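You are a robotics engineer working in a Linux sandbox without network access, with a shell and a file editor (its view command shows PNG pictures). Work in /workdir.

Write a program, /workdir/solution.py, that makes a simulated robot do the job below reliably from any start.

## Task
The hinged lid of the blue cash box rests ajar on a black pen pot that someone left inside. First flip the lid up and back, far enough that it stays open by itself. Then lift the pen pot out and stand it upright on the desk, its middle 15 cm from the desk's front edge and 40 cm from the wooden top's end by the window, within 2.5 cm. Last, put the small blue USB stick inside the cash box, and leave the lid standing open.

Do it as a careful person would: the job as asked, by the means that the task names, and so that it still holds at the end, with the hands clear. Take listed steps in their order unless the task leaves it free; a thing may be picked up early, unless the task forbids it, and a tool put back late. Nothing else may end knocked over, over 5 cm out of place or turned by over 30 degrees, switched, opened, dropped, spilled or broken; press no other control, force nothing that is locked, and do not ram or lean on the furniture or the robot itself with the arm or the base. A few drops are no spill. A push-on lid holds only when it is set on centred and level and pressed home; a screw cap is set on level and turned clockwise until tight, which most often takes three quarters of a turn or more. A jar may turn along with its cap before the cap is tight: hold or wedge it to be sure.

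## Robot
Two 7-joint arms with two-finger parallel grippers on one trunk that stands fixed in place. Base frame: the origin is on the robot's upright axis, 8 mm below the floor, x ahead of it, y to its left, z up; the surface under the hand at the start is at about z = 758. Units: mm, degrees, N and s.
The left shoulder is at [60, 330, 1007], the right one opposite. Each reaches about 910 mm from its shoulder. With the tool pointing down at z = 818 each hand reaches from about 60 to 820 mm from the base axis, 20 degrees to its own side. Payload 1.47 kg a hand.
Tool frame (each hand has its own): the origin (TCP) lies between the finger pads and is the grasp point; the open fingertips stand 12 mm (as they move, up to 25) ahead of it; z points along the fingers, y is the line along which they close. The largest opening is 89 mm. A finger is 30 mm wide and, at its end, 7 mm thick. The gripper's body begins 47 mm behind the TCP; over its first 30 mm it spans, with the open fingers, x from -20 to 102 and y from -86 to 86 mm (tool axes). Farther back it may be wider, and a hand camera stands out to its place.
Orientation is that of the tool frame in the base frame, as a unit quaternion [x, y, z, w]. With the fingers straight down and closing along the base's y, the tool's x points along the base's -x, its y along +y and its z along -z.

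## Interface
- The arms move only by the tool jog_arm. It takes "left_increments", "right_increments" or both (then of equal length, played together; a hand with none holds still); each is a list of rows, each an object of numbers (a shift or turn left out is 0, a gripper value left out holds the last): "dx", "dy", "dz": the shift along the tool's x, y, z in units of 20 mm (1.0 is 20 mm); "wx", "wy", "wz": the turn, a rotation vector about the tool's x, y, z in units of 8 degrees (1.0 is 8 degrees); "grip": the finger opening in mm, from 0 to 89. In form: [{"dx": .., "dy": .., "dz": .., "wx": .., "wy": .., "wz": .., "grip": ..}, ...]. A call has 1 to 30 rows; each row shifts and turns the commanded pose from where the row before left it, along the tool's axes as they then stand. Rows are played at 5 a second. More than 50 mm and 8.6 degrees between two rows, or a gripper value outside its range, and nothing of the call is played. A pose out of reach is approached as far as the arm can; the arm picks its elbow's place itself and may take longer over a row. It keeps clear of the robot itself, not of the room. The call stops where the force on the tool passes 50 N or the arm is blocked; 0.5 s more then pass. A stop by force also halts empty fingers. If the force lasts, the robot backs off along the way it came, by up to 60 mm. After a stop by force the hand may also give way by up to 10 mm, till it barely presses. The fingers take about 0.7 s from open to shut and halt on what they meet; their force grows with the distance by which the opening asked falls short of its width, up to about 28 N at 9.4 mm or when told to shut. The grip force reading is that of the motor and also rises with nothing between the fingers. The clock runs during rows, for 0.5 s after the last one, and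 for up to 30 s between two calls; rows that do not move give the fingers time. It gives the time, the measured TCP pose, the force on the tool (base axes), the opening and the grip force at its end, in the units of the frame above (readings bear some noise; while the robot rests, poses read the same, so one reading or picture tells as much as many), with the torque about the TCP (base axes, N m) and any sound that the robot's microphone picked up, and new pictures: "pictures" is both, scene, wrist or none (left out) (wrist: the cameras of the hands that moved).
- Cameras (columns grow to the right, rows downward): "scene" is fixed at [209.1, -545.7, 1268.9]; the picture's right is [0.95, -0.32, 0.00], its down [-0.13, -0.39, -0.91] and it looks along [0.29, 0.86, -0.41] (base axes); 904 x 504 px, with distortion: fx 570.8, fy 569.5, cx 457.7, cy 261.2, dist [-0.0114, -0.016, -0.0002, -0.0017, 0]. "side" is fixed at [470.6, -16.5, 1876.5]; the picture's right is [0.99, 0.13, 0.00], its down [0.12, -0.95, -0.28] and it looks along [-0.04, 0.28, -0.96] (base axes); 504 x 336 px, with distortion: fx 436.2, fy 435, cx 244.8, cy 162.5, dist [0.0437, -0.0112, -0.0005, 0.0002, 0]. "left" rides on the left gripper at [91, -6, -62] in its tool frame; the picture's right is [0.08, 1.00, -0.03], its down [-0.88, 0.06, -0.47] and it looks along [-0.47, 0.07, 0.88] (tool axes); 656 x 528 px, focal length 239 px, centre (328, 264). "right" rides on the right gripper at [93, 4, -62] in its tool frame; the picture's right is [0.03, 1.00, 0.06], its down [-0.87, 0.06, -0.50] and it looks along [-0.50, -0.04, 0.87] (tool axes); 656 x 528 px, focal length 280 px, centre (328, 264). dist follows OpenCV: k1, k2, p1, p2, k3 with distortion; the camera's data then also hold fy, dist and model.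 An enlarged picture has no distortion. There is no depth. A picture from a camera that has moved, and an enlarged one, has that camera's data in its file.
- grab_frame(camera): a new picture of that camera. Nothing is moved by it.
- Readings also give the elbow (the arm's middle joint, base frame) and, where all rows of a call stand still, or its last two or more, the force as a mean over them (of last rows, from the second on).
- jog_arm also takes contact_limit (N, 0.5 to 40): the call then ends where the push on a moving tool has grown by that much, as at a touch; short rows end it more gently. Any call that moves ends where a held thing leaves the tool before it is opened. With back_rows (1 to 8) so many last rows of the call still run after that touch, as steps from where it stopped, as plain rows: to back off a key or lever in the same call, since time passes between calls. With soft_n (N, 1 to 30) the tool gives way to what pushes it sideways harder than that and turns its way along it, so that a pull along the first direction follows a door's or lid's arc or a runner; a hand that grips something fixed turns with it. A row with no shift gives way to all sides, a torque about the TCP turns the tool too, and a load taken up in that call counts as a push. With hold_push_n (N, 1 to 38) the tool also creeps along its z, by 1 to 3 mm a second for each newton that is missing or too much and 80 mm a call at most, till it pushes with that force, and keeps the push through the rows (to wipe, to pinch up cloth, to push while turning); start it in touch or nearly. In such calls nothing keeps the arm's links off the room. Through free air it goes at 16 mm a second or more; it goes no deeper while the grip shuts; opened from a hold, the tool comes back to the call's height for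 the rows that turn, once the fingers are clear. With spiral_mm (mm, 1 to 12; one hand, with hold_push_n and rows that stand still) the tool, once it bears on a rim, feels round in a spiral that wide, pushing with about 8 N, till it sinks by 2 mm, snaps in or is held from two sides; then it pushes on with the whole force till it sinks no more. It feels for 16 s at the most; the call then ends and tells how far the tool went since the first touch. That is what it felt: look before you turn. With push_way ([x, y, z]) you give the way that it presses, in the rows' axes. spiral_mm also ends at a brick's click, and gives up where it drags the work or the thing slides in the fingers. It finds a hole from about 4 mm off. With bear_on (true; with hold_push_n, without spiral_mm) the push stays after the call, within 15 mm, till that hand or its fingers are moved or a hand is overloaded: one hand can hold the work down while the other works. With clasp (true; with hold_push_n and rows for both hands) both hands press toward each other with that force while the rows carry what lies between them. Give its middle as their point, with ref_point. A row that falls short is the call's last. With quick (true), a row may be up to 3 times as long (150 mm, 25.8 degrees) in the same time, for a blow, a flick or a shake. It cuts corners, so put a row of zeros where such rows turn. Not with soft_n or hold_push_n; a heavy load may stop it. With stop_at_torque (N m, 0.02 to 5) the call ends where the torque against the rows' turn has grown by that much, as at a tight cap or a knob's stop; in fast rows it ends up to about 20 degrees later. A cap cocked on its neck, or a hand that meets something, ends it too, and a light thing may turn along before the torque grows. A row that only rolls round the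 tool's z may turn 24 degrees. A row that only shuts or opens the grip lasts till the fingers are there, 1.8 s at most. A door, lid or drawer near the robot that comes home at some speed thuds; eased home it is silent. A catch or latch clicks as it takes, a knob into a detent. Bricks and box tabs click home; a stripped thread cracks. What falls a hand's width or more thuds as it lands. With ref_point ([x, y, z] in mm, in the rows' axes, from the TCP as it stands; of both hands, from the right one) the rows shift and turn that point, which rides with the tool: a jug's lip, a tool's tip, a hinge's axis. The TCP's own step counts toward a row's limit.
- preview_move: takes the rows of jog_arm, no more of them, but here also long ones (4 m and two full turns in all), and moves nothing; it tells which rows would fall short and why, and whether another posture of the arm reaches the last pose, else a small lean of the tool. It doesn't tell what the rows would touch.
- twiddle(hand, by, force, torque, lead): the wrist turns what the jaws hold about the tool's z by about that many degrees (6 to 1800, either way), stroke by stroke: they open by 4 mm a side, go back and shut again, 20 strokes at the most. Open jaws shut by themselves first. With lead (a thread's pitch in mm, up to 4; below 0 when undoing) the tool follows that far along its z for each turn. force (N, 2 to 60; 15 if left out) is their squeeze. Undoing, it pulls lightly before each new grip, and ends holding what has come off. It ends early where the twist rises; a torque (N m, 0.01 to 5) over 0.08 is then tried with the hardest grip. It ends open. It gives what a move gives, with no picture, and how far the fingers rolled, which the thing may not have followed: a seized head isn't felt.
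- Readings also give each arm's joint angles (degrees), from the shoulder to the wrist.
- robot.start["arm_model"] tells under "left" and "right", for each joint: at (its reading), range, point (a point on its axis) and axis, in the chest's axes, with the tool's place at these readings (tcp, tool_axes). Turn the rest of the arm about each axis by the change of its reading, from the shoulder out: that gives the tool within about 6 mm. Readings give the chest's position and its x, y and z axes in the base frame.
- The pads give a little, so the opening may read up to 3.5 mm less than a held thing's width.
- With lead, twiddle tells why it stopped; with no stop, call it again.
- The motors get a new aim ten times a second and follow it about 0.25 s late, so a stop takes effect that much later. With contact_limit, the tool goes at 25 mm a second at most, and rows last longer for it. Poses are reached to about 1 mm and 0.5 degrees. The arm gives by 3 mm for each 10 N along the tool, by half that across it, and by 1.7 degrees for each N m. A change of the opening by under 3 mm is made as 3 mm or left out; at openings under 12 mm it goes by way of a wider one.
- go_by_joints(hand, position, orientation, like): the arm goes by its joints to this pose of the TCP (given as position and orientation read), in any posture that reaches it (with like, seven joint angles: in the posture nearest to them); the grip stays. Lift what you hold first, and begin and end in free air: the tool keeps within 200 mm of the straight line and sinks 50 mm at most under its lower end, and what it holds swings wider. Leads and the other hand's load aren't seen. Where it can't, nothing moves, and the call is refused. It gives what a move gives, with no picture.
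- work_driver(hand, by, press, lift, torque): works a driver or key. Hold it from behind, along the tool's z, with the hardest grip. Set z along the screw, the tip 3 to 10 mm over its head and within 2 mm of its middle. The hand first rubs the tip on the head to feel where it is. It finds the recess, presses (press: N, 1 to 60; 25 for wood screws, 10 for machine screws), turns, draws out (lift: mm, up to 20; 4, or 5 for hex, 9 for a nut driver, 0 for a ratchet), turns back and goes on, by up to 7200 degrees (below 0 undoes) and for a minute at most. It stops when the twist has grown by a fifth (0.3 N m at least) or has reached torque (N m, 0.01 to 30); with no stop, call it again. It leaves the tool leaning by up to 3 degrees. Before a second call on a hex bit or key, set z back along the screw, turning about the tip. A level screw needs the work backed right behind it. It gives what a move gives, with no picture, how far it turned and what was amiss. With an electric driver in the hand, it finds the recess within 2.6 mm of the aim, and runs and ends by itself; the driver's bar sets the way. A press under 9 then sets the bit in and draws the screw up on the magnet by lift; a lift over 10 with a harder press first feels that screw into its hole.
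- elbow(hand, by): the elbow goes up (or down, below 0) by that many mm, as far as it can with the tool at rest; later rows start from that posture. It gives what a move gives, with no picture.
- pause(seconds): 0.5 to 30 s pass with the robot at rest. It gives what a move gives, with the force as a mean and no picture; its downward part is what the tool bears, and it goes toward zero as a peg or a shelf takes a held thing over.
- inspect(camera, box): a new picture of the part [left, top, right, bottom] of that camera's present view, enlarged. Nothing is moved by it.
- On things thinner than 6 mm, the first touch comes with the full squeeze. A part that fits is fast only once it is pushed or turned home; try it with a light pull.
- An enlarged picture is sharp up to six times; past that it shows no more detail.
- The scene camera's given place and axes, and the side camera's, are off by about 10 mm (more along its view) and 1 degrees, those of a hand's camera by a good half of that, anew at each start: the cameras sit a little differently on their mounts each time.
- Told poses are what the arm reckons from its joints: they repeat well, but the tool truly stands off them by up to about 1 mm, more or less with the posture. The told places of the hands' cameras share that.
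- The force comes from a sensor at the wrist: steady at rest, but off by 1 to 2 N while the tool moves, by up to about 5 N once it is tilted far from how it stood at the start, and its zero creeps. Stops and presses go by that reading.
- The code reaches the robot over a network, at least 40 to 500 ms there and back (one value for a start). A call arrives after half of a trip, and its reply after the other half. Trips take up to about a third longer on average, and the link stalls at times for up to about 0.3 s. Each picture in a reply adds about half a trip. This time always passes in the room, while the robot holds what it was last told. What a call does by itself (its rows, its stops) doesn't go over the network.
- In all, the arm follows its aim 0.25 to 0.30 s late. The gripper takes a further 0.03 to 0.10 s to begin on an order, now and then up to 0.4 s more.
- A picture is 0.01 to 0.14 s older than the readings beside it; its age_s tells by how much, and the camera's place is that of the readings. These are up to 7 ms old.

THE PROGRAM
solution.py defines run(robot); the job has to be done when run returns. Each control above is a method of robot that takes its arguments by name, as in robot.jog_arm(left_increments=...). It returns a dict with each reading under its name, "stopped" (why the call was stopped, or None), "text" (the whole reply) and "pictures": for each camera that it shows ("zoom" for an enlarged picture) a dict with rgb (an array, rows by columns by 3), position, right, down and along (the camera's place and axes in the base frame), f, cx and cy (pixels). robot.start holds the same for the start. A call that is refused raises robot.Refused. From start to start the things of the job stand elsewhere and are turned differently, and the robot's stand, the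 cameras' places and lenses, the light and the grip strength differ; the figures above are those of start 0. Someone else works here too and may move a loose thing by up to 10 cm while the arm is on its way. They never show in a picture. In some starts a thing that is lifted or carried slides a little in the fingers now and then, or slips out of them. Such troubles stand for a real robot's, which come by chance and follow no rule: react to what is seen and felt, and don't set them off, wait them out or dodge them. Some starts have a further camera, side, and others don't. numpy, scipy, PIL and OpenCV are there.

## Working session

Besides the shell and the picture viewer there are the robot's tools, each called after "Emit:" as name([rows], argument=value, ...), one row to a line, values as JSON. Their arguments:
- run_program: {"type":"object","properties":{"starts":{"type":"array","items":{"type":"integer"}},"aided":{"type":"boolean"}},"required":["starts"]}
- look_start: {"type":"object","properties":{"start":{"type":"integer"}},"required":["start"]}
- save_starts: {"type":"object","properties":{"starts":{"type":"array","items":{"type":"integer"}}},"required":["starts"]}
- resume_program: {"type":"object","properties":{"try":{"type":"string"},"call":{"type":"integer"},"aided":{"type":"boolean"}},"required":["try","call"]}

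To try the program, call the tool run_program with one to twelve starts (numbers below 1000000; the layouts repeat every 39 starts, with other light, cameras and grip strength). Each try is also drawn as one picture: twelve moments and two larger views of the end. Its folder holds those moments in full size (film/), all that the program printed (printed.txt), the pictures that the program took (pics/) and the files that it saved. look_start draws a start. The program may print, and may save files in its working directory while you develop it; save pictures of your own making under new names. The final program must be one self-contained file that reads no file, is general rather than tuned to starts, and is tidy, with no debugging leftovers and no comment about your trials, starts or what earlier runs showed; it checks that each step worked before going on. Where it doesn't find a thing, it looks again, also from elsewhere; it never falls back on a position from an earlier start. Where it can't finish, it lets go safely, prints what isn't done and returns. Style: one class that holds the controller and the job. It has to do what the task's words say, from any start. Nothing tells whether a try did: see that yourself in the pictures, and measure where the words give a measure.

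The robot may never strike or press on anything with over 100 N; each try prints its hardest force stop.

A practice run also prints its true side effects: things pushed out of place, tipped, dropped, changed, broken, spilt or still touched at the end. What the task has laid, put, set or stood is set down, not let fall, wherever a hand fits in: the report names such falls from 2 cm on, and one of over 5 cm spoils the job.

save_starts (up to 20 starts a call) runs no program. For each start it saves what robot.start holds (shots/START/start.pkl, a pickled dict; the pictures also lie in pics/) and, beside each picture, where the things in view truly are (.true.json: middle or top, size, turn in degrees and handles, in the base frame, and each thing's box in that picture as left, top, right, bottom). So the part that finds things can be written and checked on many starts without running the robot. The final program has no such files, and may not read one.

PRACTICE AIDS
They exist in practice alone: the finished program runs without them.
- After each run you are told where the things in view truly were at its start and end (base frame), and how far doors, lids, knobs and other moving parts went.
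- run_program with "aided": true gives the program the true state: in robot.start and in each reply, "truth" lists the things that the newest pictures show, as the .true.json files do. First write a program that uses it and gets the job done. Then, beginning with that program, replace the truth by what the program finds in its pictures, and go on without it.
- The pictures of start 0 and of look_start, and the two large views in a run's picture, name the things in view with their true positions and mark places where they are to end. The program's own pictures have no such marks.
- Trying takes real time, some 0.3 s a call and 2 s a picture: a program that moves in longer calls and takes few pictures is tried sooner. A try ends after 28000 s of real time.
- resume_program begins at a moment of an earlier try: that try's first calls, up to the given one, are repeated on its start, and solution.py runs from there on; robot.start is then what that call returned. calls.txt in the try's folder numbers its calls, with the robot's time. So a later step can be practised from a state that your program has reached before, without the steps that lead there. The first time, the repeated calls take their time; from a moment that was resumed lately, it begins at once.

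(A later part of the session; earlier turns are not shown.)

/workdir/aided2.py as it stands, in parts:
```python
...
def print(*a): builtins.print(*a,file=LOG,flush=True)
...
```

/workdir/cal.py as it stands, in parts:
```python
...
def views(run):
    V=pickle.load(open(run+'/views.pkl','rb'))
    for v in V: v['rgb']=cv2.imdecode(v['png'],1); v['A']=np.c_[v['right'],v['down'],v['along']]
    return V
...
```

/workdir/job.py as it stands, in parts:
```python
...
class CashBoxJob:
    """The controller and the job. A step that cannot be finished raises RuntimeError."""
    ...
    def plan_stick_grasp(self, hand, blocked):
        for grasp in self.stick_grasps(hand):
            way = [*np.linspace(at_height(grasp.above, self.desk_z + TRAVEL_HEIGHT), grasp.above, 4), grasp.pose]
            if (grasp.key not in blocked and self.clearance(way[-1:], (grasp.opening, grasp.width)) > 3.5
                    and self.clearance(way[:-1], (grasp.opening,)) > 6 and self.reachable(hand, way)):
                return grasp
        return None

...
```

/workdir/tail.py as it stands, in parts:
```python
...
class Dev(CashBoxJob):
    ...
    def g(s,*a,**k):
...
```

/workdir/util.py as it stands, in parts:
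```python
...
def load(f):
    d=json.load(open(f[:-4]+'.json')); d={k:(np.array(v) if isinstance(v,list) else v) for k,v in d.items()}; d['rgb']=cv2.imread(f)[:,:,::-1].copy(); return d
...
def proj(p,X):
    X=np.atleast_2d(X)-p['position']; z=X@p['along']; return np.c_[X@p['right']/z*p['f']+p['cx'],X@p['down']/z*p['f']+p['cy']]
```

Emit:
run_program(starts=[11,3,15,17,18,19,21,22,23,25,26,27], aided=true)

```text
start 11: the program ran to its end; ended at 214 s after 99 calls; force stops 0; side effects: none; picture: runs/008_start11/film.png
truly, at the start (base frame, mm): cash box lid middle [460.0, 89.0, 839.0], turned to 11.6 degrees (shut 0.0, open 105.0); pen pot middle [426.0, 88.0, 795.0], turned -88.0 degrees; left desk end top [553.0, 534.0, 746.0], turned -88.0 degrees; usb stick middle [321.0, -32.0, 750.0], turned 4.0 degrees; cash box key middle [350.0, 87.0, 778.0], turned to 0.0 degrees (shut 0.0, open 90.0); cash box middle [456.0, 89.0, 772.0], turned -89.0 degrees
truly, at the end (base frame, mm): cash box lid middle [586.0, 90.0, 880.0], turned to 105.0 degrees (shut 0.0, open 105.0); pen pot middle [442.0, 383.0, 791.0], turned -88.0 degrees; left desk end top [553.0, 534.0, 746.0], turned -88.0 degrees; usb stick middle [447.0, 63.0, 754.0], turned 91.0 degrees; cash box top [456.0, 89.0, 750.0], turned -89.0 degrees; grey stapler lever middle [491.0, -585.0, 789.0], turned to -0.0 degrees (shut 0.0, open 10.0); grey stapler tray middle [493.0, -582.0, 772.0], slid to 0.2 (shut 0.0, open 82.0); grey stapler middle [486.0, -591.0, 762.0], turned -36.0 degrees; cash box key middle [350.0, 87.0, 779.0], turned to 0.0 degrees (shut 0.0, open 90.0); cash box middle [456.0, 89.0, 772.0], turned -89.0 degrees
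truly, parts that move: cash box lid turns from 0 (shut) to 105 (open) degrees: 11.6 at the start, 11.6 to 105 on the way, 105 at the end; cash box key turns from 0 (shut) to 90 (open) degrees: 0 at the start, 0 to 0 on the way, 0 at the end; grey stapler lever turns from 0 (shut) to 10 (open) degrees: -0 at the start, -0 to -0 on the way, -0 at the end; grey stapler tray slides from 0 (shut) to 82 (open) mm: 0.2 at the start, 0.2 to 0.2 on the way, 0.2 at the end; grey stapler magazine turns from 0 (shut) to 6 (open) degrees: 0 at the start, 0 to 0 on the way, 0 at the end; drawer key turns from 0 (shut) to 90 (open) degrees: 0 at the start, 0 to 0 on the way, 0 at the end; top drawer slides from 0 (shut) to 350 (open) mm: 0 at the start, 0 to 0 on the way, 0 at the end
Done: the lid stands open, the pen pot is on its place, the stick is in the box.

start 3: the program ran to its end; ended at 211 s after 113 calls; force stops 0; side effects: none; picture: runs/008_start3/film.png
truly, at the start (base frame, mm): cash box lid middle [495.0, 22.0, 842.0], turned to 11.3 degrees (shut 0.0, open 105.0); pen pot middle [456.0, 17.0, 798.0], turned -82.0 degrees; left desk end top [567.0, 479.0, 748.0], turned -86.0 degrees; usb stick middle [571.0, -175.0, 753.0], turned 154.0 degrees; cash box top [491.0, 22.0, 752.0], turned -83.0 degrees; cash box key middle [387.0, 8.0, 781.0], turned to 0.0 degrees (shut 0.0, open 90.0); cash box middle [491.0, 22.0, 775.0], turned -83.0 degrees
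truly, at the end (base frame, mm): cash box lid middle [620.0, 38.0, 883.0], turned to 105.0 degrees (shut 0.0, open 105.0); pen pot middle [457.0, 328.0, 794.0], turned -83.0 degrees; left desk end top [567.0, 479.0, 748.0], turned -86.0 degrees; usb stick middle [486.0, -5.0, 757.0], turned -82.0 degrees; cash box top [491.0, 22.0, 753.0], turned -83.0 degrees; grey stapler lever middle [516.0, -622.0, 792.0], turned to -0.0 degrees (shut 0.0, open 10.0); grey stapler tray middle [518.0, -619.0, 775.0], slid to 0.2 (shut 0.0, open 82.0); cash box middle [491.0, 22.0, 775.0], turned -83.0 degrees; grey stapler middle [512.0, -629.0, 764.0], turned -28.0 degrees; cash box key middle [387.0, 8.0, 781.0], turned to 0.0 degrees (shut 0.0, open 90.0)
truly, parts that move: cash box lid turns from 0 (shut) to 105 (open) degrees: 11.3 at the start, 11.3 to 105 on the way, 105 at the end; cash box key turns from 0 (shut) to 90 (open) degrees: 0 at the start, 0 to 0 on the way, 0 at the end; grey stapler lever turns from 0 (shut) to 10 (open) degrees: -0 at the start, -0 to -0 on the way, -0 at the end; grey stapler tray slides from 0 (shut) to 82 (open) mm: 0.2 at the start, 0.2 to 0.2 on the way, 0.2 at the end; grey stapler magazine turns from 0 (shut) to 6 (open) degrees: 0 at the start, 0 to 0 on the way, 0 at the end; top drawer slides from 0 (shut) to 350 (open) mm: 0 at the start, 0 to 0 on the way, 0 at the end
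Done: the lid stands open, the pen pot is on its place, the stick is in the box.

start 15: the program ran to its end; ended at 184 s after 100 calls; force stops 0; side effects: none; picture: runs/008_start15/film.png
truly, at the start (base frame, mm): cash box lid middle [477.0, -8.0, 859.0], turned to 17.3 degrees (shut 0.0, open 105.0); pen pot middle [435.0, -3.0, 811.0], turned -99.0 degrees; left desk end top [610.0, 426.0, 757.0], turned -96.0 degrees; usb stick middle [442.0, -470.0, 762.0], turned -87.0 degrees; cash box top [469.0, -7.0, 761.0], turned -97.0 degrees; cash box key middle [364.0, 5.0, 790.0], turned to 0.0 degrees (shut 0.0, open 90.0); cash box middle [469.0, -7.0, 783.0], turned -97.0 degrees
truly, at the end (base frame, mm): cash box lid middle [598.0, -23.0, 891.0], turned to 105.0 degrees (shut 0.0, open 105.0); pen pot middle [473.0, 296.0, 807.0], turned -97.0 degrees; left desk end top [610.0, 426.0, 757.0], turned -96.0 degrees; usb stick middle [455.0, -33.0, 766.0], turned -96.0 degrees; cash box top [469.0, -7.0, 761.0], turned -97.0 degrees; order form bottom sheet middle [627.0, -390.0, 757.0], its own corners [[535.0, -301.0, 757.0], [512.0, -447.0, 757.0], [720.0, -479.0, 757.0], [742.0, -333.0, 757.0]], 100% lying open; order form top sheet middle [631.0, -386.0, 757.0], its own corners [[541.0, -295.0, 758.0], [514.0, -440.0, 757.0], [721.0, -478.0, 757.0], [747.0, -332.0, 757.0]], 100% lying open; grey stapler lever middle [368.0, -662.0, 801.0], turned to -0.0 degrees (shut 0.0, open 10.0); grey stapler magazine middle [358.0, -658.0, 789.0], turned to 0.0 degrees (shut 0.0, open 6.0); cash box key middle [364.0, 5.0, 790.0], turned to 0.0 degrees (shut 0.0, open 90.0); grey stapler tray middle [372.0, -664.0, 784.0],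 slid to 0.2 (shut 0.0, open 82.0); cash box middle [469.0, -7.0, 784.0], turned -97.0 degrees; grey stapler middle [361.0, -659.0, 773.0], turned -114.0 degrees; delivery note middle [614.0, -585.0, 757.0], its own corners [[510.0, -509.0, 757.0], [507.0, -657.0, 757.0], [717.0, -662.0, 757.0], [720.0, -514.0, 757.0]], 100% lying open
truly, parts that move: cash box lid turns from 0 (shut) to 105 (open) degrees: 17.3 at the start, 17.3 to 105 on the way, 105 at the end; cash box key turns from 0 (shut) to 90 (open) degrees: 0 at the start, 0 to 0 on the way, 0 at the end; grey stapler lever turns from 0 (shut) to 10 (open) degrees: -0 at the start, -0 to -0 on the way, -0 at the end; grey stapler magazine turns from 0 (shut) to 6 (open) degrees: 0 at the start, 0 to 0 on the way, 0 at the end; grey stapler tray slides from 0 (shut) to 82 (open) mm: 0.2 at the start, 0.2 to 0.2 on the way, 0.2 at the end; drawer key turns from 0 (shut) to 90 (open) degrees: 0 at the start, 0 to 0 on the way, 0 at the end; top drawer slides from 0 (shut) to 350 (open) mm: 0 at the start, 0 to 0 on the way, 0 at the end; grey stapler release button slides from 0 (shut) to 3 (open) mm: -0 at the start, -0 to -0 on the way, -0 at the end
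Done: the lid stands open, the pen pot is on its place, the stick is in the box.

start 17: the program ran to its end; ended at 202 s after 99 calls; force stops 0; side effects: none; picture: runs/008_start17/film.png
truly, at the start (base frame, mm): cash box lid middle [490.0, 43.0, 854.0], turned to 19.9 degrees (shut 0.0, open 105.0); pen pot middle [445.0, 52.0, 805.0], turned -101.0 degrees; left desk end top [608.0, 481.0, 748.0], turned -92.0 degrees; usb stick middle [373.0, -213.0, 753.0], turned -131.0 degrees; cash box top [480.0, 45.0, 752.0], turned -101.0 degrees; cash box key middle [376.0, 64.0, 781.0], turned to 0.0 degrees (shut 0.0, open 90.0); cash box middle [480.0, 45.0, 775.0], turned -101.0 degrees
truly, at the end (base frame, mm): cash box lid middle [608.0, 21.0, 882.0], turned to 105.0 degrees (shut 0.0, open 105.0); pen pot middle [482.0, 339.0, 801.0], turned -99.0 degrees; left desk end top [608.0, 481.0, 748.0], turned -92.0 degrees; usb stick middle [465.0, 20.0, 757.0], turned -100.0 degrees; cash box top [480.0, 45.0, 752.0], turned -101.0 degrees; grey stapler release button middle [348.0, -579.0, 764.0], slid to -0.0 (shut 0.0, open 3.0); grey stapler lever middle [401.0, -636.0, 792.0], turned to -0.0 degrees (shut 0.0, open 10.0); grey stapler tray middle [403.0, -639.0, 775.0], slid to 0.2 (shut 0.0, open 82.0); cash box key middle [376.0, 64.0, 781.0], turned to 0.0 degrees (shut 0.0, open 90.0); grey stapler middle [396.0, -630.0, 764.0], turned -137.0 degrees; cash box middle [480.0, 45.0, 775.0], turned -101.0 degrees; order form bottom sheet middle [683.0, -332.0, 749.0], its own corners [[584.0, -249.0, 749.0], [572.0, -397.0, 749.0], [781.0, -414.0, 749.0], [794.0, -267.0, 749.0]], 100% lying open; order form top sheet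 middle [686.0, -328.0, 749.0], its own corners [[590.0, -243.0, 749.0], [573.0, -390.0, 749.0], [782.0, -413.0, 749.0], [798.0, -266.0, 749.0]], 100% lying open
truly, parts that move: cash box lid turns from 0 (shut) to 105 (open) degrees: 19.9 at the start, 19.9 to 105 on the way, 105 at the end; cash box key turns from 0 (shut) to 90 (open) degrees: 0 at the start, 0 to 0 on the way, 0 at the end; grey stapler lever turns from 0 (shut) to 10 (open) degrees: -0 at the start, -0 to -0 on the way, -0 at the end; grey stapler magazine turns from 0 (shut) to 6 (open) degrees: 0 at the start, 0 to 0 on the way, 0 at the end; grey stapler release button slides from 0 (shut) to 3 (open) mm: -0 at the start, -0 to -0 on the way, -0 at the end; grey stapler tray slides from 0 (shut) to 82 (open) mm: 0.2 at the start, 0.2 to 0.2 on the way, 0.2 at the end; drawer key turns from 0 (shut) to 90 (open) degrees: 0 at the start, 0 to 0 on the way, 0 at the end; top drawer slides from 0 (shut) to 350 (open) mm: 0 at the start, 0 to 0 on the way, 0 at the end
Done: the lid stands open, the pen pot is on its place, the stick is in the box.

start 18: the program ran to its end; ended at 183 s after 98 calls; force stops 0; side effects: none; picture: runs/008_start18/film.png
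truly, at the start (base frame, mm): cash box lid middle [492.0, -22.0, 863.0], turned to 20.3 degrees (shut 0.0, open 105.0); pen pot middle [448.0, -24.0, 814.0], turned -87.0 degrees; left desk end top [615.0, 418.0, 758.0], turned -93.0 degrees; usb stick middle [539.0, -401.0, 762.0], turned 81.0 degrees; cash box top [481.0, -22.0, 762.0], turned -87.0 degrees; cash box key middle [376.0, -27.0, 790.0], turned to 0.0 degrees (shut 0.0, open 90.0); cash box middle [481.0, -22.0, 784.0], turned -87.0 degrees
truly, at the end (base frame, mm): cash box lid middle [611.0, -17.0, 892.0], turned to 105.0 degrees (shut 0.0, open 105.0); pen pot middle [487.0, 274.0, 810.0], turned -88.0 degrees; left desk end top [615.0, 418.0, 758.0], turned -93.0 degrees; usb stick middle [475.0, -49.0, 766.0], turned 92.0 degrees; cash box top [481.0, -22.0, 762.0], turned -87.0 degrees; cash box middle [481.0, -22.0, 784.0], turned -87.0 degrees; cash box key middle [376.0, -27.0, 791.0], turned to 0.0 degrees (shut 0.0, open 90.0); order form bottom sheet middle [683.0, -395.0, 758.0], its own corners [[585.0, -312.0, 758.0], [572.0, -459.0, 758.0], [781.0, -479.0, 758.0], [795.0, -331.0, 758.0]], 100% lying open; grey stapler lever middle [383.0, -712.0, 801.0], turned to -0.0 degrees (shut 0.0, open 10.0); order form top sheet middle [686.0, -392.0, 758.0], its own corners [[591.0, -306.0, 758.0], [573.0, -453.0, 758.0], [782.0, -477.0, 758.0], [799.0, -330.0, 758.0]], 100% lying open
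truly, parts that move: cash box lid turns from 0 (shut) to 105 (open) degrees: 20.3 at the start, 20.3 to 105 on the way, 105 at the end; cash box key turns from 0 (shut) to 90 (open) degrees: 0 at the start, 0 to 0 on the way, 0 at the end; grey stapler lever turns from 0 (shut) to 10 (open) degrees: -0 at the start, -0 to -0 on the way, -0 at the end; drawer key turns from 0 (shut) to 90 (open) degrees: 0 at the start, 0 to 0 on the way, 0 at the end; desk lamp switch slides from 0 (shut) to 2 (open) mm: -0 at the start, -0 to -0 on the way, -0 at the end; top drawer slides from 0 (shut) to 350 (open) mm: 0 at the start, 0 to 0 on the way, 0 at the end; grey stapler tray slides from 0 (shut) to 82 (open) mm: 0.2 at the start, 0.2 to 0.2 on the way, 0.2 at the end; grey stapler magazine turns from 0 (shut) to 6 (open) degrees: 0 at the start, 0 to 0 on the way, 0 at the end
Done: the lid stands open, the pen pot is on its place, the stick is in the box.

start 19: the program ran to its end; ended at 202 s after 100 calls; force stops 0; side effects: none; picture: runs/008_start19/film.png
truly, at the start (base frame, mm): cash box lid middle [452.0, -49.0, 858.0], turned to 18.1 degrees (shut 0.0, open 105.0); pen pot middle [410.0, -44.0, 810.0], turned -97.0 degrees; left desk end top [590.0, 376.0, 755.0], turned -95.0 degrees; usb stick middle [473.0, -426.0, 759.0], turned -96.0 degrees; cash box top [443.0, -48.0, 759.0], turned -97.0 degrees; cash box key middle [339.0, -36.0, 788.0], turned to 0.0 degrees (shut 0.0, open 90.0); cash box middle [443.0, -48.0, 782.0], turned -97.0 degrees
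truly, at the end (base frame, mm): cash box lid middle [572.0, -64.0, 889.0], turned to 105.0 degrees (shut 0.0, open 105.0); pen pot middle [459.0, 243.0, 806.0], turned -96.0 degrees; left desk end top [590.0, 376.0, 755.0], turned -95.0 degrees; usb stick middle [431.0, -71.0, 763.0], turned -97.0 degrees; cash box top [443.0, -48.0, 759.0], turned -97.0 degrees; order form bottom sheet middle [620.0, -440.0, 755.0], its own corners [[526.0, -352.0, 755.0], [506.0, -498.0, 755.0], [714.0, -528.0, 755.0], [734.0, -381.0, 755.0]], 100% lying open; order form top sheet middle [623.0, -436.0, 756.0], its own corners [[532.0, -346.0, 756.0], [508.0, -492.0, 756.0], [715.0, -526.0, 756.0], [739.0, -380.0, 756.0]], 100% lying open; cash box key middle [339.0, -36.0, 788.0], turned to 0.0 degrees (shut 0.0, open 90.0); cash box middle [443.0, -48.0, 782.0], turned -97.0 degrees; invoice bottom sheet middle [643.0, -251.0, 755.0], its own corners [[539.0, -175.0, 755.0], [537.0, -323.0, 755.0], [747.0, -327.0, 755.0], [749.0, -179.0, 755.0]], 100% lying open; invoice top sheet middle [646.0, -247.0, 756.0], its own corners [[545.0, -169.0, 756.0], [538.0, -317.0, 756.0], [748.0, -326.0, 756.0], [754.0, -178.0, 756.0]], 100% lying open
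truly, parts that move: cash box lid turns from 0 (shut) to 105 (open) degrees: 18.1 at the start, 18.1 to 105 on the way, 105 at the end; cash box key turns from 0 (shut) to 90 (open) degrees: 0 at the start, 0 to 0 on the way, 0 at the end; grey stapler lever turns from 0 (shut) to 10 (open) degrees: -0 at the start, -0 to -0 on the way, -0 at the end; grey stapler magazine turns from 0 (shut) to 6 (open) degrees: 0 at the start, 0 to 0 on the way, 0 at the end; grey stapler tray slides from 0 (shut) to 82 (open) mm: 0.2 at the start, 0.2 to 0.2 on the way, 0.2 at the end; drawer key turns from 0 (shut) to 90 (open) degrees: 0 at the start, 0 to 0 on the way, 0 at the end; top drawer slides from 0 (shut) to 350 (open) mm: 0 at the start, 0 to 0 on the way, 0 at the end
Done: the lid stands open, the pen pot is on its place, the stick is in the box.

start 21: the program ran to its end; ended at 208 s after 99 calls; force stops 0; side effects: none; picture: runs/008_start21/film.png
truly, at the start (base frame, mm): cash box lid middle [482.0, -104.0, 852.0], turned to 17.3 degrees (shut 0.0, open 105.0); pen pot middle [441.0, -105.0, 804.0], turned -88.0 degrees; left desk end top [604.0, 323.0, 750.0], turned -94.0 degrees; usb stick middle [486.0, -485.0, 754.0], turned 48.0 degrees; cash box top [474.0, -105.0, 754.0], turned -89.0 degrees; cash box key middle [369.0, -106.0, 783.0], turned to 0.0 degrees (shut 0.0, open 90.0)
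truly, at the end (base frame, mm): cash box lid middle [604.0, -103.0, 884.0], turned to 105.0 degrees (shut 0.0, open 105.0); pen pot middle [476.0, 183.0, 800.0], turned -87.0 degrees; left desk end top [604.0, 323.0, 750.0], turned -94.0 degrees; usb stick middle [466.0, -132.0, 758.0], turned 91.0 degrees; cash box top [474.0, -105.0, 754.0], turned -89.0 degrees; cash box key middle [369.0, -106.0, 783.0], turned to 0.0 degrees (shut 0.0, open 90.0); cash box middle [474.0, -105.0, 776.0], turned -89.0 degrees; order form bottom sheet middle [660.0, -491.0, 750.0], its own corners [[564.0, -406.0, 750.0], [548.0, -553.0, 750.0], [757.0, -576.0, 750.0], [772.0, -428.0, 750.0]], 100% lying open; order form top sheet middle [663.0, -487.0, 750.0], its own corners [[569.0, -400.0, 750.0], [550.0, -546.0, 750.0], [758.0, -574.0, 750.0], [777.0, -428.0, 750.0]], 100% lying open; invoice bottom sheet middle [677.0, -301.0, 750.0], its own corners [[571.0, -229.0, 750.0], [573.0, -377.0, 750.0], [783.0, -374.0, 750.0], [781.0, -226.0, 750.0]], 100% lying open; invoice top sheet middle [680.0, -298.0, 750.0], its own corners [[576.0, -223.0, 750.0], [575.0, -370.0, 750.0], [785.0, -373.0, 750.0], [786.0, -225.0, 750.0]], 100% lying open
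truly, parts that move: cash box lid turns from 0 (shut) to 105 (open) degrees: 17.3 at the start, 17.3 to 105 on the way, 105 at the end; cash box key turns from 0 (shut) to 90 (open) degrees: 0 at the start, 0 to 0 on the way, 0 at the end; desk lamp switch slides from 0 (shut) to 2 (open) mm: -0 at the start, -0 to -0 on the way, -0 at the end; grey stapler lever turns from 0 (shut) to 10 (open) degrees: -0 at the start, -0 to -0 on the way, -0 at the end; grey stapler magazine turns from 0 (shut) to 6 (open) degrees: 0 at the start, 0 to 0 on the way, 0 at the end; grey stapler tray slides from 0 (shut) to 82 (open) mm: 0.2 at the start, 0.2 to 0.2 on the way, 0.2 at the end
Done: the lid stands open, the pen pot is on its place, the stick is in the box.

start 22: the program ran to its end; ended at 232 s after 112 calls; force stops 0; side effects: none; picture: runs/008_start22/film.png
truly, at the start (base frame, mm): cash box lid middle [437.0, -69.0, 845.0], turned to 17.9 degrees (shut 0.0, open 105.0); pen pot middle [392.0, -69.0, 797.0], turned -89.0 degrees; left desk end top [532.0, 361.0, 742.0], turned -91.0 degrees; usb stick middle [493.0, -324.0, 747.0], turned 70.0 degrees; cash box key middle [323.0, -70.0, 775.0], turned to 0.0 degrees (shut 0.0, open 90.0); cash box middle [429.0, -69.0, 769.0], turned -89.0 degrees
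truly, at the end (base frame, mm): cash box lid middle [559.0, -67.0, 876.0], turned to 105.0 degrees (shut 0.0, open 105.0); pen pot middle [411.0, 218.0, 793.0], turned -89.0 degrees; left desk end top [532.0, 361.0, 742.0], turned -91.0 degrees; usb stick middle [421.0, -92.0, 751.0], turned 91.0 degrees; cash box top [429.0, -69.0, 746.0], turned -89.0 degrees; cash box key middle [323.0, -70.0, 775.0], turned to 0.0 degrees (shut 0.0, open 90.0); cash box middle [429.0, -69.0, 769.0], turned -89.0 degrees; order form bottom sheet middle [632.0, -449.0, 742.0], its own corners [[531.0, -370.0, 742.0], [523.0, -518.0, 742.0], [732.0, -529.0, 742.0], [740.0, -381.0, 742.0]], 100% lying open; order form top sheet middle [635.0, -445.0, 743.0], its own corners [[536.0, -363.0, 743.0], [524.0, -511.0, 743.0], [733.0, -527.0, 743.0], [745.0, -380.0, 743.0]], 100% lying open; invoice bottom sheet middle [638.0, -259.0, 742.0], its own corners [[528.0, -193.0, 742.0], [539.0, -340.0, 742.0], [748.0, -326.0, 742.0], [738.0, -178.0, 742.0]], 100% lying open; invoice top sheet middle [641.0, -255.0, 743.0], its own corners [[533.0, -186.0, 743.0], [540.0, -334.0, 743.0], [749.0, -325.0, 743.0], [743.0, -177.0, 743.0]], 100% lying open
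truly, parts that move: cash box lid turns from 0 (shut) to 105 (open) degrees: 17.9 at the start, 17.9 to 105 on the way, 105 at the end; cash box key turns from 0 (shut) to 90 (open) degrees: 0 at the start, 0 to 0 on the way, 0 at the end; drawer key turns from 0 (shut) to 90 (open) degrees: 0 at the start, 0 to 0 on the way, 0 at the end; desk lamp switch slides from 0 (shut) to 2 (open) mm: -0 at the start, -0 to -0 on the way, -0 at the end; grey stapler lever turns from 0 (shut) to 10 (open) degrees: -0 at the start, -0 to -0 on the way, -0 at the end; grey stapler magazine turns from 0 (shut) to 6 (open) degrees: 0 at the start, 0 to 0 on the way, 0 at the end; top drawer slides from 0 (shut) to 350 (open) mm: 0 at the start, 0 to 0 on the way, 0 at the end
Done: the lid stands open, the pen pot is on its place, the stick is in the box.

start 23: the program ran to its end; ended at 203 s after 100 calls; force stops 0; side effects: none; picture: runs/008_start23/film.png
truly, at the start (base frame, mm): cash box lid middle [490.0, 69.0, 841.0], turned to 13.5 degrees (shut 0.0, open 105.0); pen pot middle [449.0, 67.0, 797.0], turned -85.0 degrees; left desk end top [555.0, 520.0, 745.0], turned -87.0 degrees; usb stick middle [523.0, -149.0, 750.0], turned 90.0 degrees; cash box key middle [379.0, 63.0, 778.0], turned to 0.0 degrees (shut 0.0, open 90.0)
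truly, at the end (base frame, mm): cash box lid middle [614.0, 77.0, 879.0], turned to 105.0 degrees (shut 0.0, open 105.0); pen pot middle [442.0, 370.0, 793.0], turned -89.0 degrees; left desk end top [555.0, 520.0, 745.0], turned -87.0 degrees; usb stick middle [478.0, 42.0, 754.0], turned 94.0 degrees; cash box top [485.0, 69.0, 749.0], turned -87.0 degrees; grey stapler lever middle [441.0, -636.0, 789.0], turned to -0.0 degrees (shut 0.0, open 10.0); cash box key middle [380.0, 63.0, 778.0], turned to 0.0 degrees (shut 0.0, open 90.0); grey stapler middle [433.0, -636.0, 761.0], turned -93.0 degrees; cash box middle [485.0, 69.0, 772.0], turned -87.0 degrees
truly, parts that move: cash box lid turns from 0 (shut) to 105 (open) degrees: 13.5 at the start, 13.5 to 105 on the way, 105 at the end; cash box key turns from 0 (shut) to 90 (open) degrees: 0 at the start, 0 to 0 on the way, 0 at the end; grey stapler lever turns from 0 (shut) to 10 (open) degrees: -0 at the start, -0 to -0 on the way, -0 at the end; grey stapler magazine turns from 0 (shut) to 6 (open) degrees: 0 at the start, 0 to 0 on the way, 0 at the end; drawer key turns from 0 (shut) to 90 (open) degrees: 0 at the start, 0 to 0 on the way, 0 at the end; top drawer slides from 0 (shut) to 350 (open) mm: 0 at the start, 0 to 0 on the way, 0 at the end; grey stapler tray slides from 0 (shut) to 82 (open) mm: 0.2 at the start, 0.2 to 0.2 on the way, 0.2 at the end
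Done: the lid stands open, the pen pot is on its place, the stick is in the box.

start 25: the program ran to its end; ended at 182 s after 99 calls; force stops 0; side effects: none; picture: runs/008_start25/film.png
truly, at the start (base frame, mm): cash box lid middle [452.0, -37.0, 848.0], turned to 11.4 degrees (shut 0.0, open 105.0); pen pot middle [413.0, -35.0, 804.0], turned -90.0 degrees; left desk end top [600.0, 398.0, 754.0], turned -96.0 degrees; usb stick middle [356.0, -339.0, 759.0], turned -86.0 degrees; cash box key middle [343.0, -30.0, 787.0], turned to 0.0 degrees (shut 0.0, open 90.0); cash box middle [448.0, -37.0, 781.0], turned -94.0 degrees
truly, at the end (base frame, mm): cash box lid middle [578.0, -45.0, 888.0], turned to 105.0 degrees (shut 0.0, open 105.0); pen pot middle [463.0, 265.0, 800.0], turned -89.0 degrees; left desk end top [600.0, 398.0, 754.0], turned -96.0 degrees; usb stick middle [436.0, -64.0, 763.0], turned -94.0 degrees; order form bottom sheet middle [626.0, -418.0, 755.0], its own corners [[533.0, -330.0, 755.0], [512.0, -476.0, 755.0], [719.0, -506.0, 755.0], [740.0, -359.0, 755.0]], 100% lying open; order form top sheet middle [629.0, -414.0, 755.0], its own corners [[538.0, -323.0, 755.0], [513.0, -469.0, 755.0], [720.0, -505.0, 755.0], [745.0, -359.0, 755.0]], 100% lying open; cash box middle [448.0, -37.0, 781.0], turned -94.0 degrees; invoice bottom sheet middle [650.0, -229.0, 755.0], its own corners [[546.0, -153.0, 755.0], [543.0, -301.0, 755.0], [753.0, -305.0, 755.0], [756.0, -157.0, 755.0]], 100% lying open
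truly, parts that move: cash box lid turns from 0 (shut) to 105 (open) degrees: 11.4 at the start, 11.4 to 105 on the way, 105 at the end; cash box key turns from 0 (shut) to 90 (open) degrees: 0 at the start, 0 to 0 on the way, 0 at the end; grey stapler lever turns from 0 (shut) to 10 (open) degrees: -0 at the start, -0 to -0 on the way, -0 at the end; drawer key turns from 0 (shut) to 90 (open) degrees: 0 at the start, 0 to 0 on the way, 0 at the end; desk lamp switch slides from 0 (shut) to 2 (open) mm: -0 at the start, -0 to -0 on the way, -0 at the end; top drawer slides from 0 (shut) to 350 (open) mm: 0 at the start, 0 to 0 on the way, 0 at the end; grey stapler tray slides from 0 (shut) to 82 (open) mm: 0.2 at the start, 0.2 to 0.2 on the way, 0.2 at the end; grey stapler magazine turns from 0 (shut) to 6 (open) degrees: 0 at the start, 0 to 0 on the way, 0 at the end
Done: the lid stands open, the pen pot is on its place, the stick is in the box.

start 26: the program ran to its end; ended at 251 s after 134 calls; force stops 0; side effects: usb tipped; picture: runs/008_start26/film.png
truly, at the start (base frame, mm): cash box lid middle [461.0, 124.0, 852.0], turned to 14.3 degrees (shut 0.0, open 105.0); pen pot middle [423.0, 123.0, 806.0], turned -89.0 degrees; left desk end top [543.0, 562.0, 754.0], turned -87.0 degrees; usb stick middle [492.0, -367.0, 759.0], turned 155.0 degrees; cash box key middle [350.0, 122.0, 787.0], turned to 0.0 degrees (shut 0.0, open 90.0); cash box middle [456.0, 124.0, 781.0], turned -89.0 degrees
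truly, at the end (base frame, mm): cash box lid middle [586.0, 126.0, 889.0], turned to 105.0 degrees (shut 0.0, open 105.0); pen pot middle [431.0, 412.0, 802.0], turned -88.0 degrees; left desk end top [543.0, 562.0, 754.0], turned -87.0 degrees; usb stick middle [447.0, 98.0, 768.0], turned -89.0 degrees; cash box top [456.0, 124.0, 759.0], turned -89.0 degrees; grey stapler lever middle [484.0, -544.0, 798.0], turned to -0.0 degrees (shut 0.0, open 10.0); cash box key middle [350.0, 122.0, 787.0], turned to 0.0 degrees (shut 0.0, open 90.0); cash box middle [456.0, 124.0, 781.0], turned -89.0 degrees; grey stapler middle [477.0, -541.0, 770.0], turned -111.0 degrees
truly, parts that move: cash box lid turns from 0 (shut) to 105 (open) degrees: 14.3 at the start, 14.3 to 105 on the way, 105 at the end; cash box key turns from 0 (shut) to 90 (open) degrees: 0 at the start, 0 to 0 on the way, 0 at the end; grey stapler release button slides from 0 (shut) to 3 (open) mm: -0 at the start, -0 to -0 on the way, -0 at the end; grey stapler lever turns from 0 (shut) to 10 (open) degrees: -0 at the start, -0 to -0 on the way, -0 at the end; grey stapler magazine turns from 0 (shut) to 6 (open) degrees: 0 at the start, 0 to 0 on the way, 0 at the end; grey stapler tray slides from 0 (shut) to 82 (open) mm: 0.2 at the start, 0.2 to 0.2 on the way, 0.2 at the end; top drawer slides from 0 (shut) to 350 (open) mm: 0 at the start, 0 to 0 on the way, 0 at the end; letter scale tare button slides from 0 (shut) to 2 (open) mm: -0 at the start, -0 to -0 on the way, -0 at the end
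Not done: put the USB stick into the box; confirm that everything stayed in place. Reason: the USB stick is nowhere to be seen

start 27: the program ran to its end; ended at 176 s after 100 calls; force stops 0; side effects: none; picture: runs/008_start27/film.png
truly, at the start (base frame, mm): cash box lid middle [486.0, 62.0, 859.0], turned to 19.4 degrees (shut 0.0, open 105.0); pen pot middle [439.0, 55.0, 812.0], turned -81.0 degrees; left desk end top [548.0, 508.0, 755.0], turned -86.0 degrees; usb stick middle [496.0, -362.0, 759.0], turned 41.0 degrees; cash box top [476.0, 61.0, 759.0], turned -81.0 degrees; cash box key middle [372.0, 45.0, 788.0], turned to 0.0 degrees (shut 0.0, open 90.0); cash box middle [476.0, 61.0, 781.0], turned -81.0 degrees
truly, at the end (base frame, mm): cash box lid middle [604.0, 81.0, 889.0], turned to 105.0 degrees (shut 0.0, open 105.0); pen pot middle [439.0, 353.0, 808.0], turned -78.0 degrees; left desk end top [548.0, 508.0, 755.0], turned -86.0 degrees; usb stick middle [471.0, 34.0, 763.0], turned 99.0 degrees; cash box top [476.0, 61.0, 759.0], turned -81.0 degrees; grey stapler lever middle [493.0, -573.0, 799.0], turned to -0.0 degrees (shut 0.0, open 10.0); grey stapler middle [487.0, -576.0, 771.0], turned -63.0 degrees; cash box middle [476.0, 61.0, 782.0], turned -81.0 degrees; cash box key middle [372.0, 45.0, 788.0], turned to 0.0 degrees (shut 0.0, open 90.0)
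truly, parts that move: cash box lid turns from 0 (shut) to 105 (open) degrees: 19.4 at the start, 19.4 to 105 on the way, 105 at the end; cash box key turns from 0 (shut) to 90 (open) degrees: 0 at the start, 0 to 0 on the way, 0 at the end; grey stapler lever turns from 0 (shut) to 10 (open) degrees: -0 at the start, -0 to -0 on the way, -0 at the end; grey stapler tray slides from 0 (shut) to 82 (open) mm: 0.2 at the start, 0.2 to 0.2 on the way, 0.2 at the end; grey stapler magazine turns from 0 (shut) to 6 (open) degrees: 0 at the start, 0 to 0 on the way, 0 at the end; drawer key turns from 0 (shut) to 90 (open) degrees: 0 at the start, 0 to 0 on the way, 0 at the end; top drawer slides from 0 (shut) to 350 (open) mm: 0 at the start, 0 to 0 on the way, 0 at the end
Done: the lid stands open, the pen pot is on its place, the stick is in the box.
```

```bash
cd /workdir; python3 summ.py runs/008_*
```

```text
11 : z+0.8 box(-0,-1,11) goal(3,-0) stick(-2,2,-1)33 swing_lid box(-0,-0,105) pot(0,0,0,-1)67 grip_pot+ #54t set_down+ pot(1,-0,2,-2)77 stick(-0,1,0)39/4 (False,0,0,0) #73t grip_stick+ #77t set_down+ stick_in(5,-0,0)15/34 box(-0,-0,105) stick_in(6,-0,3)15/34 pot(2,1,2,-2)78 | ez 1179.0 J4 154.0 F 1
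15 : z-1.8 box(-1,0,18) goal(-1,3) stick(-4,0,-1)40 swing_lid box(1,-1,106) pot(-0,2,1,-1)68 grip_pot+ #54t set_down+ pot(0,-0,2,-5)74 stick(-2,-0,-1)44/0 (False,0,0,0) #74t grip_stick+ #79t set_down+ stick_in(2,0,4)6/36 box(1,-1,106) stick_in(-1,1,14)6/30 pot(1,-1,2,-5)74 | ez 1261.0 J4 159.0 F 1
17 : z+0.7 box(-2,0,20) goal(-2,2) stick(-6,-1,2)26 swing_lid box(-1,-0,106) pot(-1,1,0,-4)68 grip_pot+ #54t set_down+ pot(-0,-1,4,-5)79 stick(-3,-1,1)30/0 (False,0,0,0) #73t grip_stick+ #77t set_down+ stick_in(6,-1,-1)6/26 box(-1,-0,106) stick_in(8,1,-10)6/27 pot(-1,-1,2,-2)79 | ez 1227.0 J4 156.0 F 2
18 : z+0.2 box(-2,-1,20) goal(2,-4) stick(0,0,0)35 swing_lid box(-1,-0,106) pot(0,-1,0,0)67 grip_pot+ #53t set_down+ pot(1,-1,2,-3)80 stick(1,-0,-0)38/0 (False,0,0,0) #73t grip_stick+ #77t set_down+ stick_in(3,1,3)7/35 box(-1,0,106) stick_in(3,1,4)8/30 pot(1,-1,2,-3)79 | ez 1254.0 J4 152.0 F 2
19 : z-0.5 box(-2,-0,19) goal(-1,2) stick(-3,-1,1)32 swing_lid box(-1,-1,106) pot(2,-0,0,0)69 grip_pot+ #54t #55t set_down+ pot(-0,-1,2,-1)77 stick(-1,-1,0)35/0 (False,0,0,0) #75t grip_stick+ #79t set_down+ stick_in(3,-0,7)8/20 box(-1,-1,106) stick_in(-8,1,24)8/18 pot(-0,-1,2,-1)77 | ez 1258.0 J4 157.0 F 3
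21 : z+0.9 box(-2,-1,17) goal(2,-2) stick(1,1,-0)35 swing_lid box(-1,-2,106) pot(-0,-1,0,-0)65 grip_pot+ #54t set_down+ pot(0,0,2,-4)81 stick(0,0,-1)41/0 (False,0,0,0) #74t grip_stick+ #78t set_down+ stick_in(-10,-1,-14)12/16 box(-0,-1,106) STICKMISS pot(0,-0,2,-4)81 | ez 1202.0 J4 140.0 F 1
22 : z-2.9 box(-2,0,18) goal(0,1) stick(-0,-1,1)38 swing_lid box(0,1,106) pot(-0,1,0,-3)66 grip_pot-FAIL pot(1,1,0,-6)60 grip_pot+ #67t set_down+ pot(-0,1,2,-7)78 stick(-0,-0,1)40/6 (False,0,0,0) #87t grip_stick+ #91t set_down+ stick_in(1,-0,4)10/22 box(1,-1,105) STICKMISS pot(0,0,2,-4)78 | ez 1188.0 J4 155.0 F 1
23 : z-2.5 box(-1,-1,14) goal(-2,-0) stick(-2,0,-0)33 swing_lid box(0,-1,105) pot(-0,-0,2,-4)67 grip_pot+ #54t #55t set_down+ pot(0,-2,3,-10)79 stick(-1,0,-0)36/12 (False,0,0,0) #74t grip_stick+ #78t set_down+ stick_in(1,0,2)12/22 box(-0,-1,105) stick_in(1,0,2)6/21 pot(1,-2,3,-7)79 | ez 1183.0 J4 152.0 F 1
25 : z+0.5 box(-3,1,12) goal(-2,0) stick(-2,1,-1)36 swing_lid box(-1,0,106) pot(-2,1,0,-2)66 grip_pot+ #54t set_down+ pot(-0,-1,2,-1)79 stick(-2,0,-1)40/0 (False,0,0,0) #74t grip_stick+ #78t set_down+ stick_in(-0,-1,9)8/17 box(-1,1,106) stick_in(-9,-0,22)9/16 pot(1,-1,2,-4)79 | ez 1243.0 J4 164.0 F 1
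26 : z+1.4 box(0,-1,14) goal(1,2) stick(-0,-3,-0)35 swing_lid box(-1,0,105) pot(1,1,1,-2)69 grip_pot+ #54t set_down+ pot(1,-1,2,-3)78 stick(-1,-1,0)40/0 (False,0,0,0) #73t grip_stick+ #76SLIP set_down-FAIL stick(-1,1,0)33/7 (False,0,0,0) #89t grip_stick+ #93t set_down+ STICKMISS STICKMISS STICKMISS STICKMISS STICKMISS STICKMISS     raise RuntimeError("the USB stick is nowhere to be seen") RuntimeError: the USB stick is nowhere to be seen let_go | ez 1185.0 J4 152.0 F 1
27 : z-0.8 box(-0,-0,20) goal(1,1) stick(0,1,-1)34 swing_lid box(0,0,106) pot(0,1,2,-5)64 grip_pot+ #54t #55t set_down+ pot(0,-1,2,-4)77 stick(1,0,-0)43/0 (False,0,0,0) #74t grip_stick+ #78t set_down+ stick_in(3,-0,1)12/41 box(0,0,105) stick_in(3,-0,2)14/42 pot(1,0,2,-6)77 | ez 1202.0 J4 160.0 F 3
3 : z-0.7 box(-1,-1,12) goal(-2,3) stick(-2,1,-1)33 swing_lid box(1,-2,106) pot(0,0,2,-1)64 grip_pot-FAIL pot(2,-0,2,-6)61 grip_pot+ #67t set_down+ pot(-0,-0,3,-7)78 stick(-1,1,-1)37/12 (False,0,0,0) #86t grip_stick+ #91t set_down+ stick_in(3,-1,0)5/33 box(1,-2,106) stick_in(4,-1,1)5/34 pot(0,-1,3,-7)79 | ez 1175.0 J4 166.0 F 1
```

```bash
cd /workdir && sed -n '/> grip_stick/,/< carry_stick/p' runs/008_start26/log.txt | grep '#' | sed 's/J \[.*\] ez [0-9]*//' | cut -c1-130; cat > crop.py <<'E'
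import sys,pickle,cv2,numpy as np
from util import proj
ims=[]; name=sys.argv[1]; R=int(sys.argv[2])
for a in sys.argv[3:]:
    if '/' in a: V=pickle.load(open(a+'/views.pkl','rb')); n=a.split('start')[1]; continue
    v=V[int(a)]; u,w=proj(v,v['truth'][name]['centre'])[0]
    im=cv2.resize(cv2.getRectSubPix(cv2.imdecode(v['png'],1)[:,:,::-1].copy(),(2*R,2*R),(u,w)),(300,300),interpolation=cv2.INTER_CUBIC); cv2.putText(im,n+':'+a,(3,14),0,0.5,(0,255,255),1); ims.append(im)
while len(ims)%4: ims.append(ims[0]*0)
cv2.imwrite('viz/t.png',np.vstack([np.hstack(ims[i:i+4]) for i in range(0,len(ims),4)]))
E
python3 crop.py 'usb stick' 60 runs/008_start26 18 19 20 21 runs/008_start21 20 21 runs/008_start22 22 23
```

```text
 #70 j r 18  t 133.9 [ 493.2 -366.6  849.4] F [-0.1  0.   0.3] w 88.8   
 #71 j r 1  t 134.7 [ 492.4 -365.8  849.6] F [0.2 0.1 0. ] w 36.0   
 #72 j r 2 6 t 137.8 [ 494.  -366.7  787.2] F [ 0.6 -0.2  0. ] w 36.0   
 #73 j r 7 3 t 139.8 [ 494.2 -366.8  779. ] F [-0.1  0.1  0.9] w 36.0  stopped in row 7 (right hand): the force on the tool change
 #74 j r 1  t 140.6 [ 492.6 -366.9  780.1] F [-0.1  0.1  0.3] w 36.0   
 #75 j r 2  t 141.8 [ 492.7 -366.9  780.2] F [0.  0.1 0.3] w 18.4   
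 #76 j r 30  t 147.2 [412.1 -59.8 847.6] F [ 0.  -0.1  0.3] w 0.0  stopped in row 24 (right hand): the held thing left the tool; t
 #77 j r 2  t 148.4 [412.1 -60.  847.7] F [0.1 0.  0.3] w 20.0   
 #78 j r 5  t 150.1 [412.4 -60.  897.6] F [-0.3  0.4 -0.1] w 20.0   
 #86 j r 14  t 165.0 [420.  -93.6 848.9] F [-0.1  0.  -0.2] w 88.8   
 #87 j r 1  t 166.3 [420.6 -92.5 850.2] F [-0.1  0.1 -0.1] w 35.5   
 #88 j r 2 6 t 169.4 [420.4 -92.7 787.6] F [0.  0.2 0.2] w 35.5   
 #89 j r 7 3 t 171.3 [421.9 -92.4 779.1] F [-0.2  0.1  0.8] w 35.5  stopped in row 6 (right hand): the force on the tool changed b
 #90 j r 1  t 172.2 [420.  -92.5 780.2] F [0.  0.1 0.1] w 35.5   
 #91 j r 2  t 173.6 [420.  -92.7 780.2] F [0.1 0.1 0.2] w 8.8   
 #92 j r 21  t 178.6 [446.1  98.4 794.9] F [0.1 0.1 0.1] w 8.8   
 #93 j r 9 3 t 180.6 [446.7  99.2 787.1] F [-0.4  0.   0.7] w 8.8  stopped in row 7 (right hand): the force on the tool changed by
 #94 j r 2  t 182.1 [445.9  98.8 787.5] F [0.1 0.2 0.3] w 28.8   
 #95 j r 5  t 183.7 [446.3  98.7 837.2] F [0.2 0.1 0. ] w 28.8   
```

View /workdir/viz/t.png

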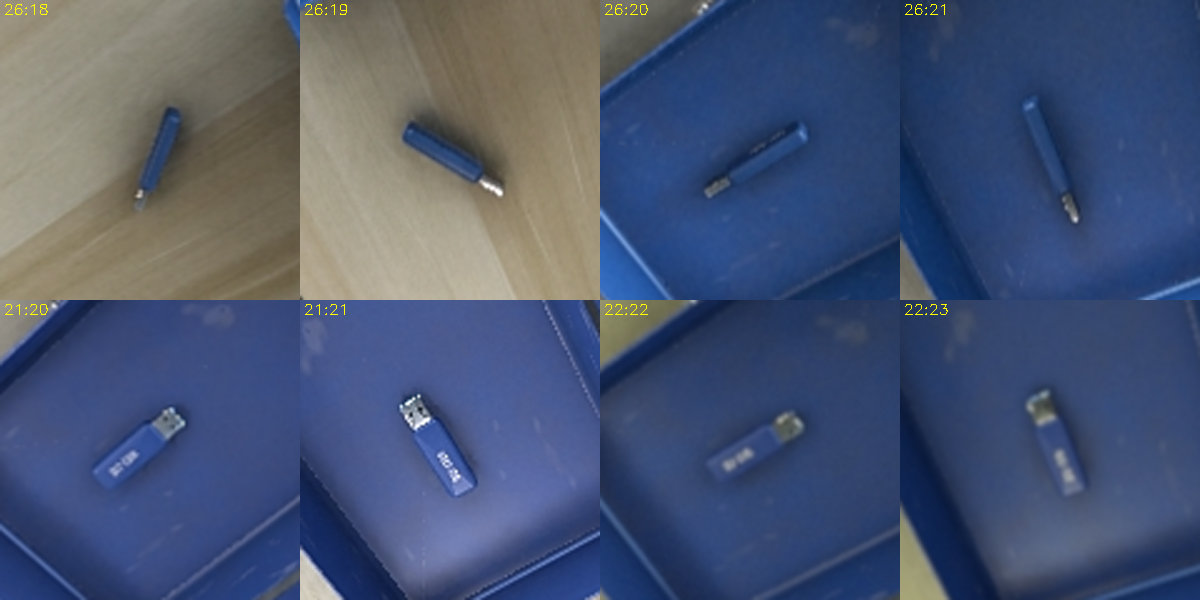

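```bash
cd /workdir && for s in 19 23 27; do grep -E '^ #(52|53|54|55|76|77|78|79) ' runs/008_start$s/log.txt | sed 's/J \[.*\] ez [0-9]*//' | cut -c1-90; done; cat > cover.py <<'E'
import job,numpy as np,time
from types import SimpleNamespace as NS
J=job.CashBoxJob(NS(start={})); J.desk_z=750; J.box=np.array([560,0,0,105,1.]); J.pot=NS(place=np.array([460,300]),radius=42,rim_z=850); J.reachable=lambda *a:True
def ok(x,y,yaw,inside):
    J.stick=NS(place=np.array([560+x,y],float),yaw=yaw,inside=inside); g=J.plan_stick_grasp('right',set()); return '.' if g is None else 'E' if g.key[0] else 'x'
t=time.time()
for name,f in dict(side_front=lambda d:(-130,-117.5-d,0,False),side_back=lambda d:(-30,-117.5-d,0,False),front=lambda d:(-161.5-d,-70,90,False),in_side=lambda d:(-100,-116+d,0,True),in_front=lambda d:(-160+d,-50,90,True),in_back=lambda d:(-9-d,-40,90,True)).items():
    o=[]
    for gap in (0,5,10,20,30):
        r=''
        for a in range(0,180,15):
            d=gap+29*abs(np.sin(np.radians(a)))+9*abs(np.cos(np.radians(a))); x,y,b,i=f(d); r+=ok(x,y,a+b,i)
        o.append(r)
    print('%-11s'%name,*o,flush=True)
print(time.time()-t)
E
python3 cover.py
```

```text
 #52 j l 2  t 104.7 [371.9 -39.4 857.4] F [-0.1 -0.3 -0.1] w 7.3   
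 #53 j l 21  t 109.7 [419.8 247.7 877.3] F [ 0.  -0.3 -1.4] w 7.3   
 #54 j l 17 3 t 113.1 [420.2 247.4 857. ] F [ 0.3 -0.3 -0.1] w 7.3  stopped in row 13 (lef
 #55 j l 6 3 t 114.5 [420.1 247.5 856.8] F [-0.4 -0.1  0.3] w 7.3  stopped in row 3 (left 
 #76 j r 1  t 152.3 [ 471.7 -425.1  780.7] F [-0.1 -0.4 -0.3] w 35.9   
 #77 j r 2  t 153.7 [ 472.1 -425.3  780.7] F [ 0.  -0.4  0.3] w 18.5   
 #78 j r 30  t 160.6 [430.8 -71.  796.6] F [-0.1 -0.8  0.3] w 18.5   
 #79 j r 9 3 t 162.9 [430.9 -70.8 786.8] F [-0.2 -0.1  0.3] w 18.5  stopped in row 7 (righ
 #52 j l 2  t 106.0 [413.1  63.9 837.9] F [ 0.2 -0.4  0.1] w 6.9   
 #53 j l 21  t 111.0 [405.7 365.  857.2] F [ 0.2 -0.2 -0.7] w 6.9   
 #54 j l 16 3 t 114.2 [406.2 365.7 837.8] F [ 0.2 -0.1  0.2] w 6.9  stopped in row 12 (lef
 #55 j l 7 3 t 115.4 [406.2 365.5 837.8] F [-0.1  0.   0.4] w 6.9  stopped in row 2 (left 
 #76 j r 2  t 155.0 [ 522.8 -149.6  770.3] F [0.1 0.2 0.1] w 19.2   
 #77 j r 21  t 159.9 [477.6  41.9 786.2] F [ 0.2  0.1 -0.2] w 19.2   
 #78 j r 9 3 t 162.4 [478.   41.6 774.6] F [0.  0.3 0.3] w 19.2  stopped in row 9 (right h
 #79 j r 2  t 163.8 [478.   41.6 774.6] F [0.  0.2 0. ] w 39.3   
 #52 j l 2  t 91.7 [403.8  51.  856.4] F [ 2.5  0.3 -0.1] w 6.8   
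 #53 j l 21  t 96.5 [403.4 348.2 878.2] F [ 0.3  0.1 -1.2] w 6.8   
 #54 j l 17 3 t 99.4 [404.2 348.  860. ] F [0.2 0.  0.4] w 6.8  stopped in row 12 (left ha
 #55 j l 8 3 t 100.4 [404.2 348.  860. ] F [-0.6  0.5  0.1] w 6.8  stopped in row 2 (left 
 #76 j r 2  t 132.8 [ 496.5 -361.2  780.6] F [0.  0.2 0. ] w 18.1   
 #77 j r 27  t 138.8 [470.7  35.  796.7] F [-0.1  0.2  0.2] w 18.1   
 #78 j r 10 3 t 141.2 [471.2  34.7 784.6] F [0.1 0.2 0.8] w 18.1  stopped in row 9 (right 
 #79 j r 2  t 142.3 [471.2  34.6 784.6] F [0.  0.1 0.3] w 38.1   
side_front  ....xxxxx... ...xxxxxxx.. E..xxxxxxx.E EExxxxxxxxEE EExxxxxxxxEE
side_back   ....xxxxx... ....xxxxxx.. ....xxxxxx.. ....xxxxxxx. .x.xxxxxxxx.
front       ....xxxxx... ...xxxxxxx.. ...xxxxxxx.. ..xxxxxxxxx. .Exxxxxxxxxx
in_side     ...xxxxxxx.. ...xxxxxxxx. ..xxxxxxxxxx xxxxxxxxxxxx xxxxxxxxxxxx
in_front    E..xxxxxxx.. EExxxxxxxxx. EExxxxxxxxxx xxxxxxxxxxxx xxxxxxxxxxxx
in_back     ...x........ ..xxx...xxx. ..xxxx.xxxx. .xxxxxxxxxxx xxxxxxxxxExx
29.252020597457886
```

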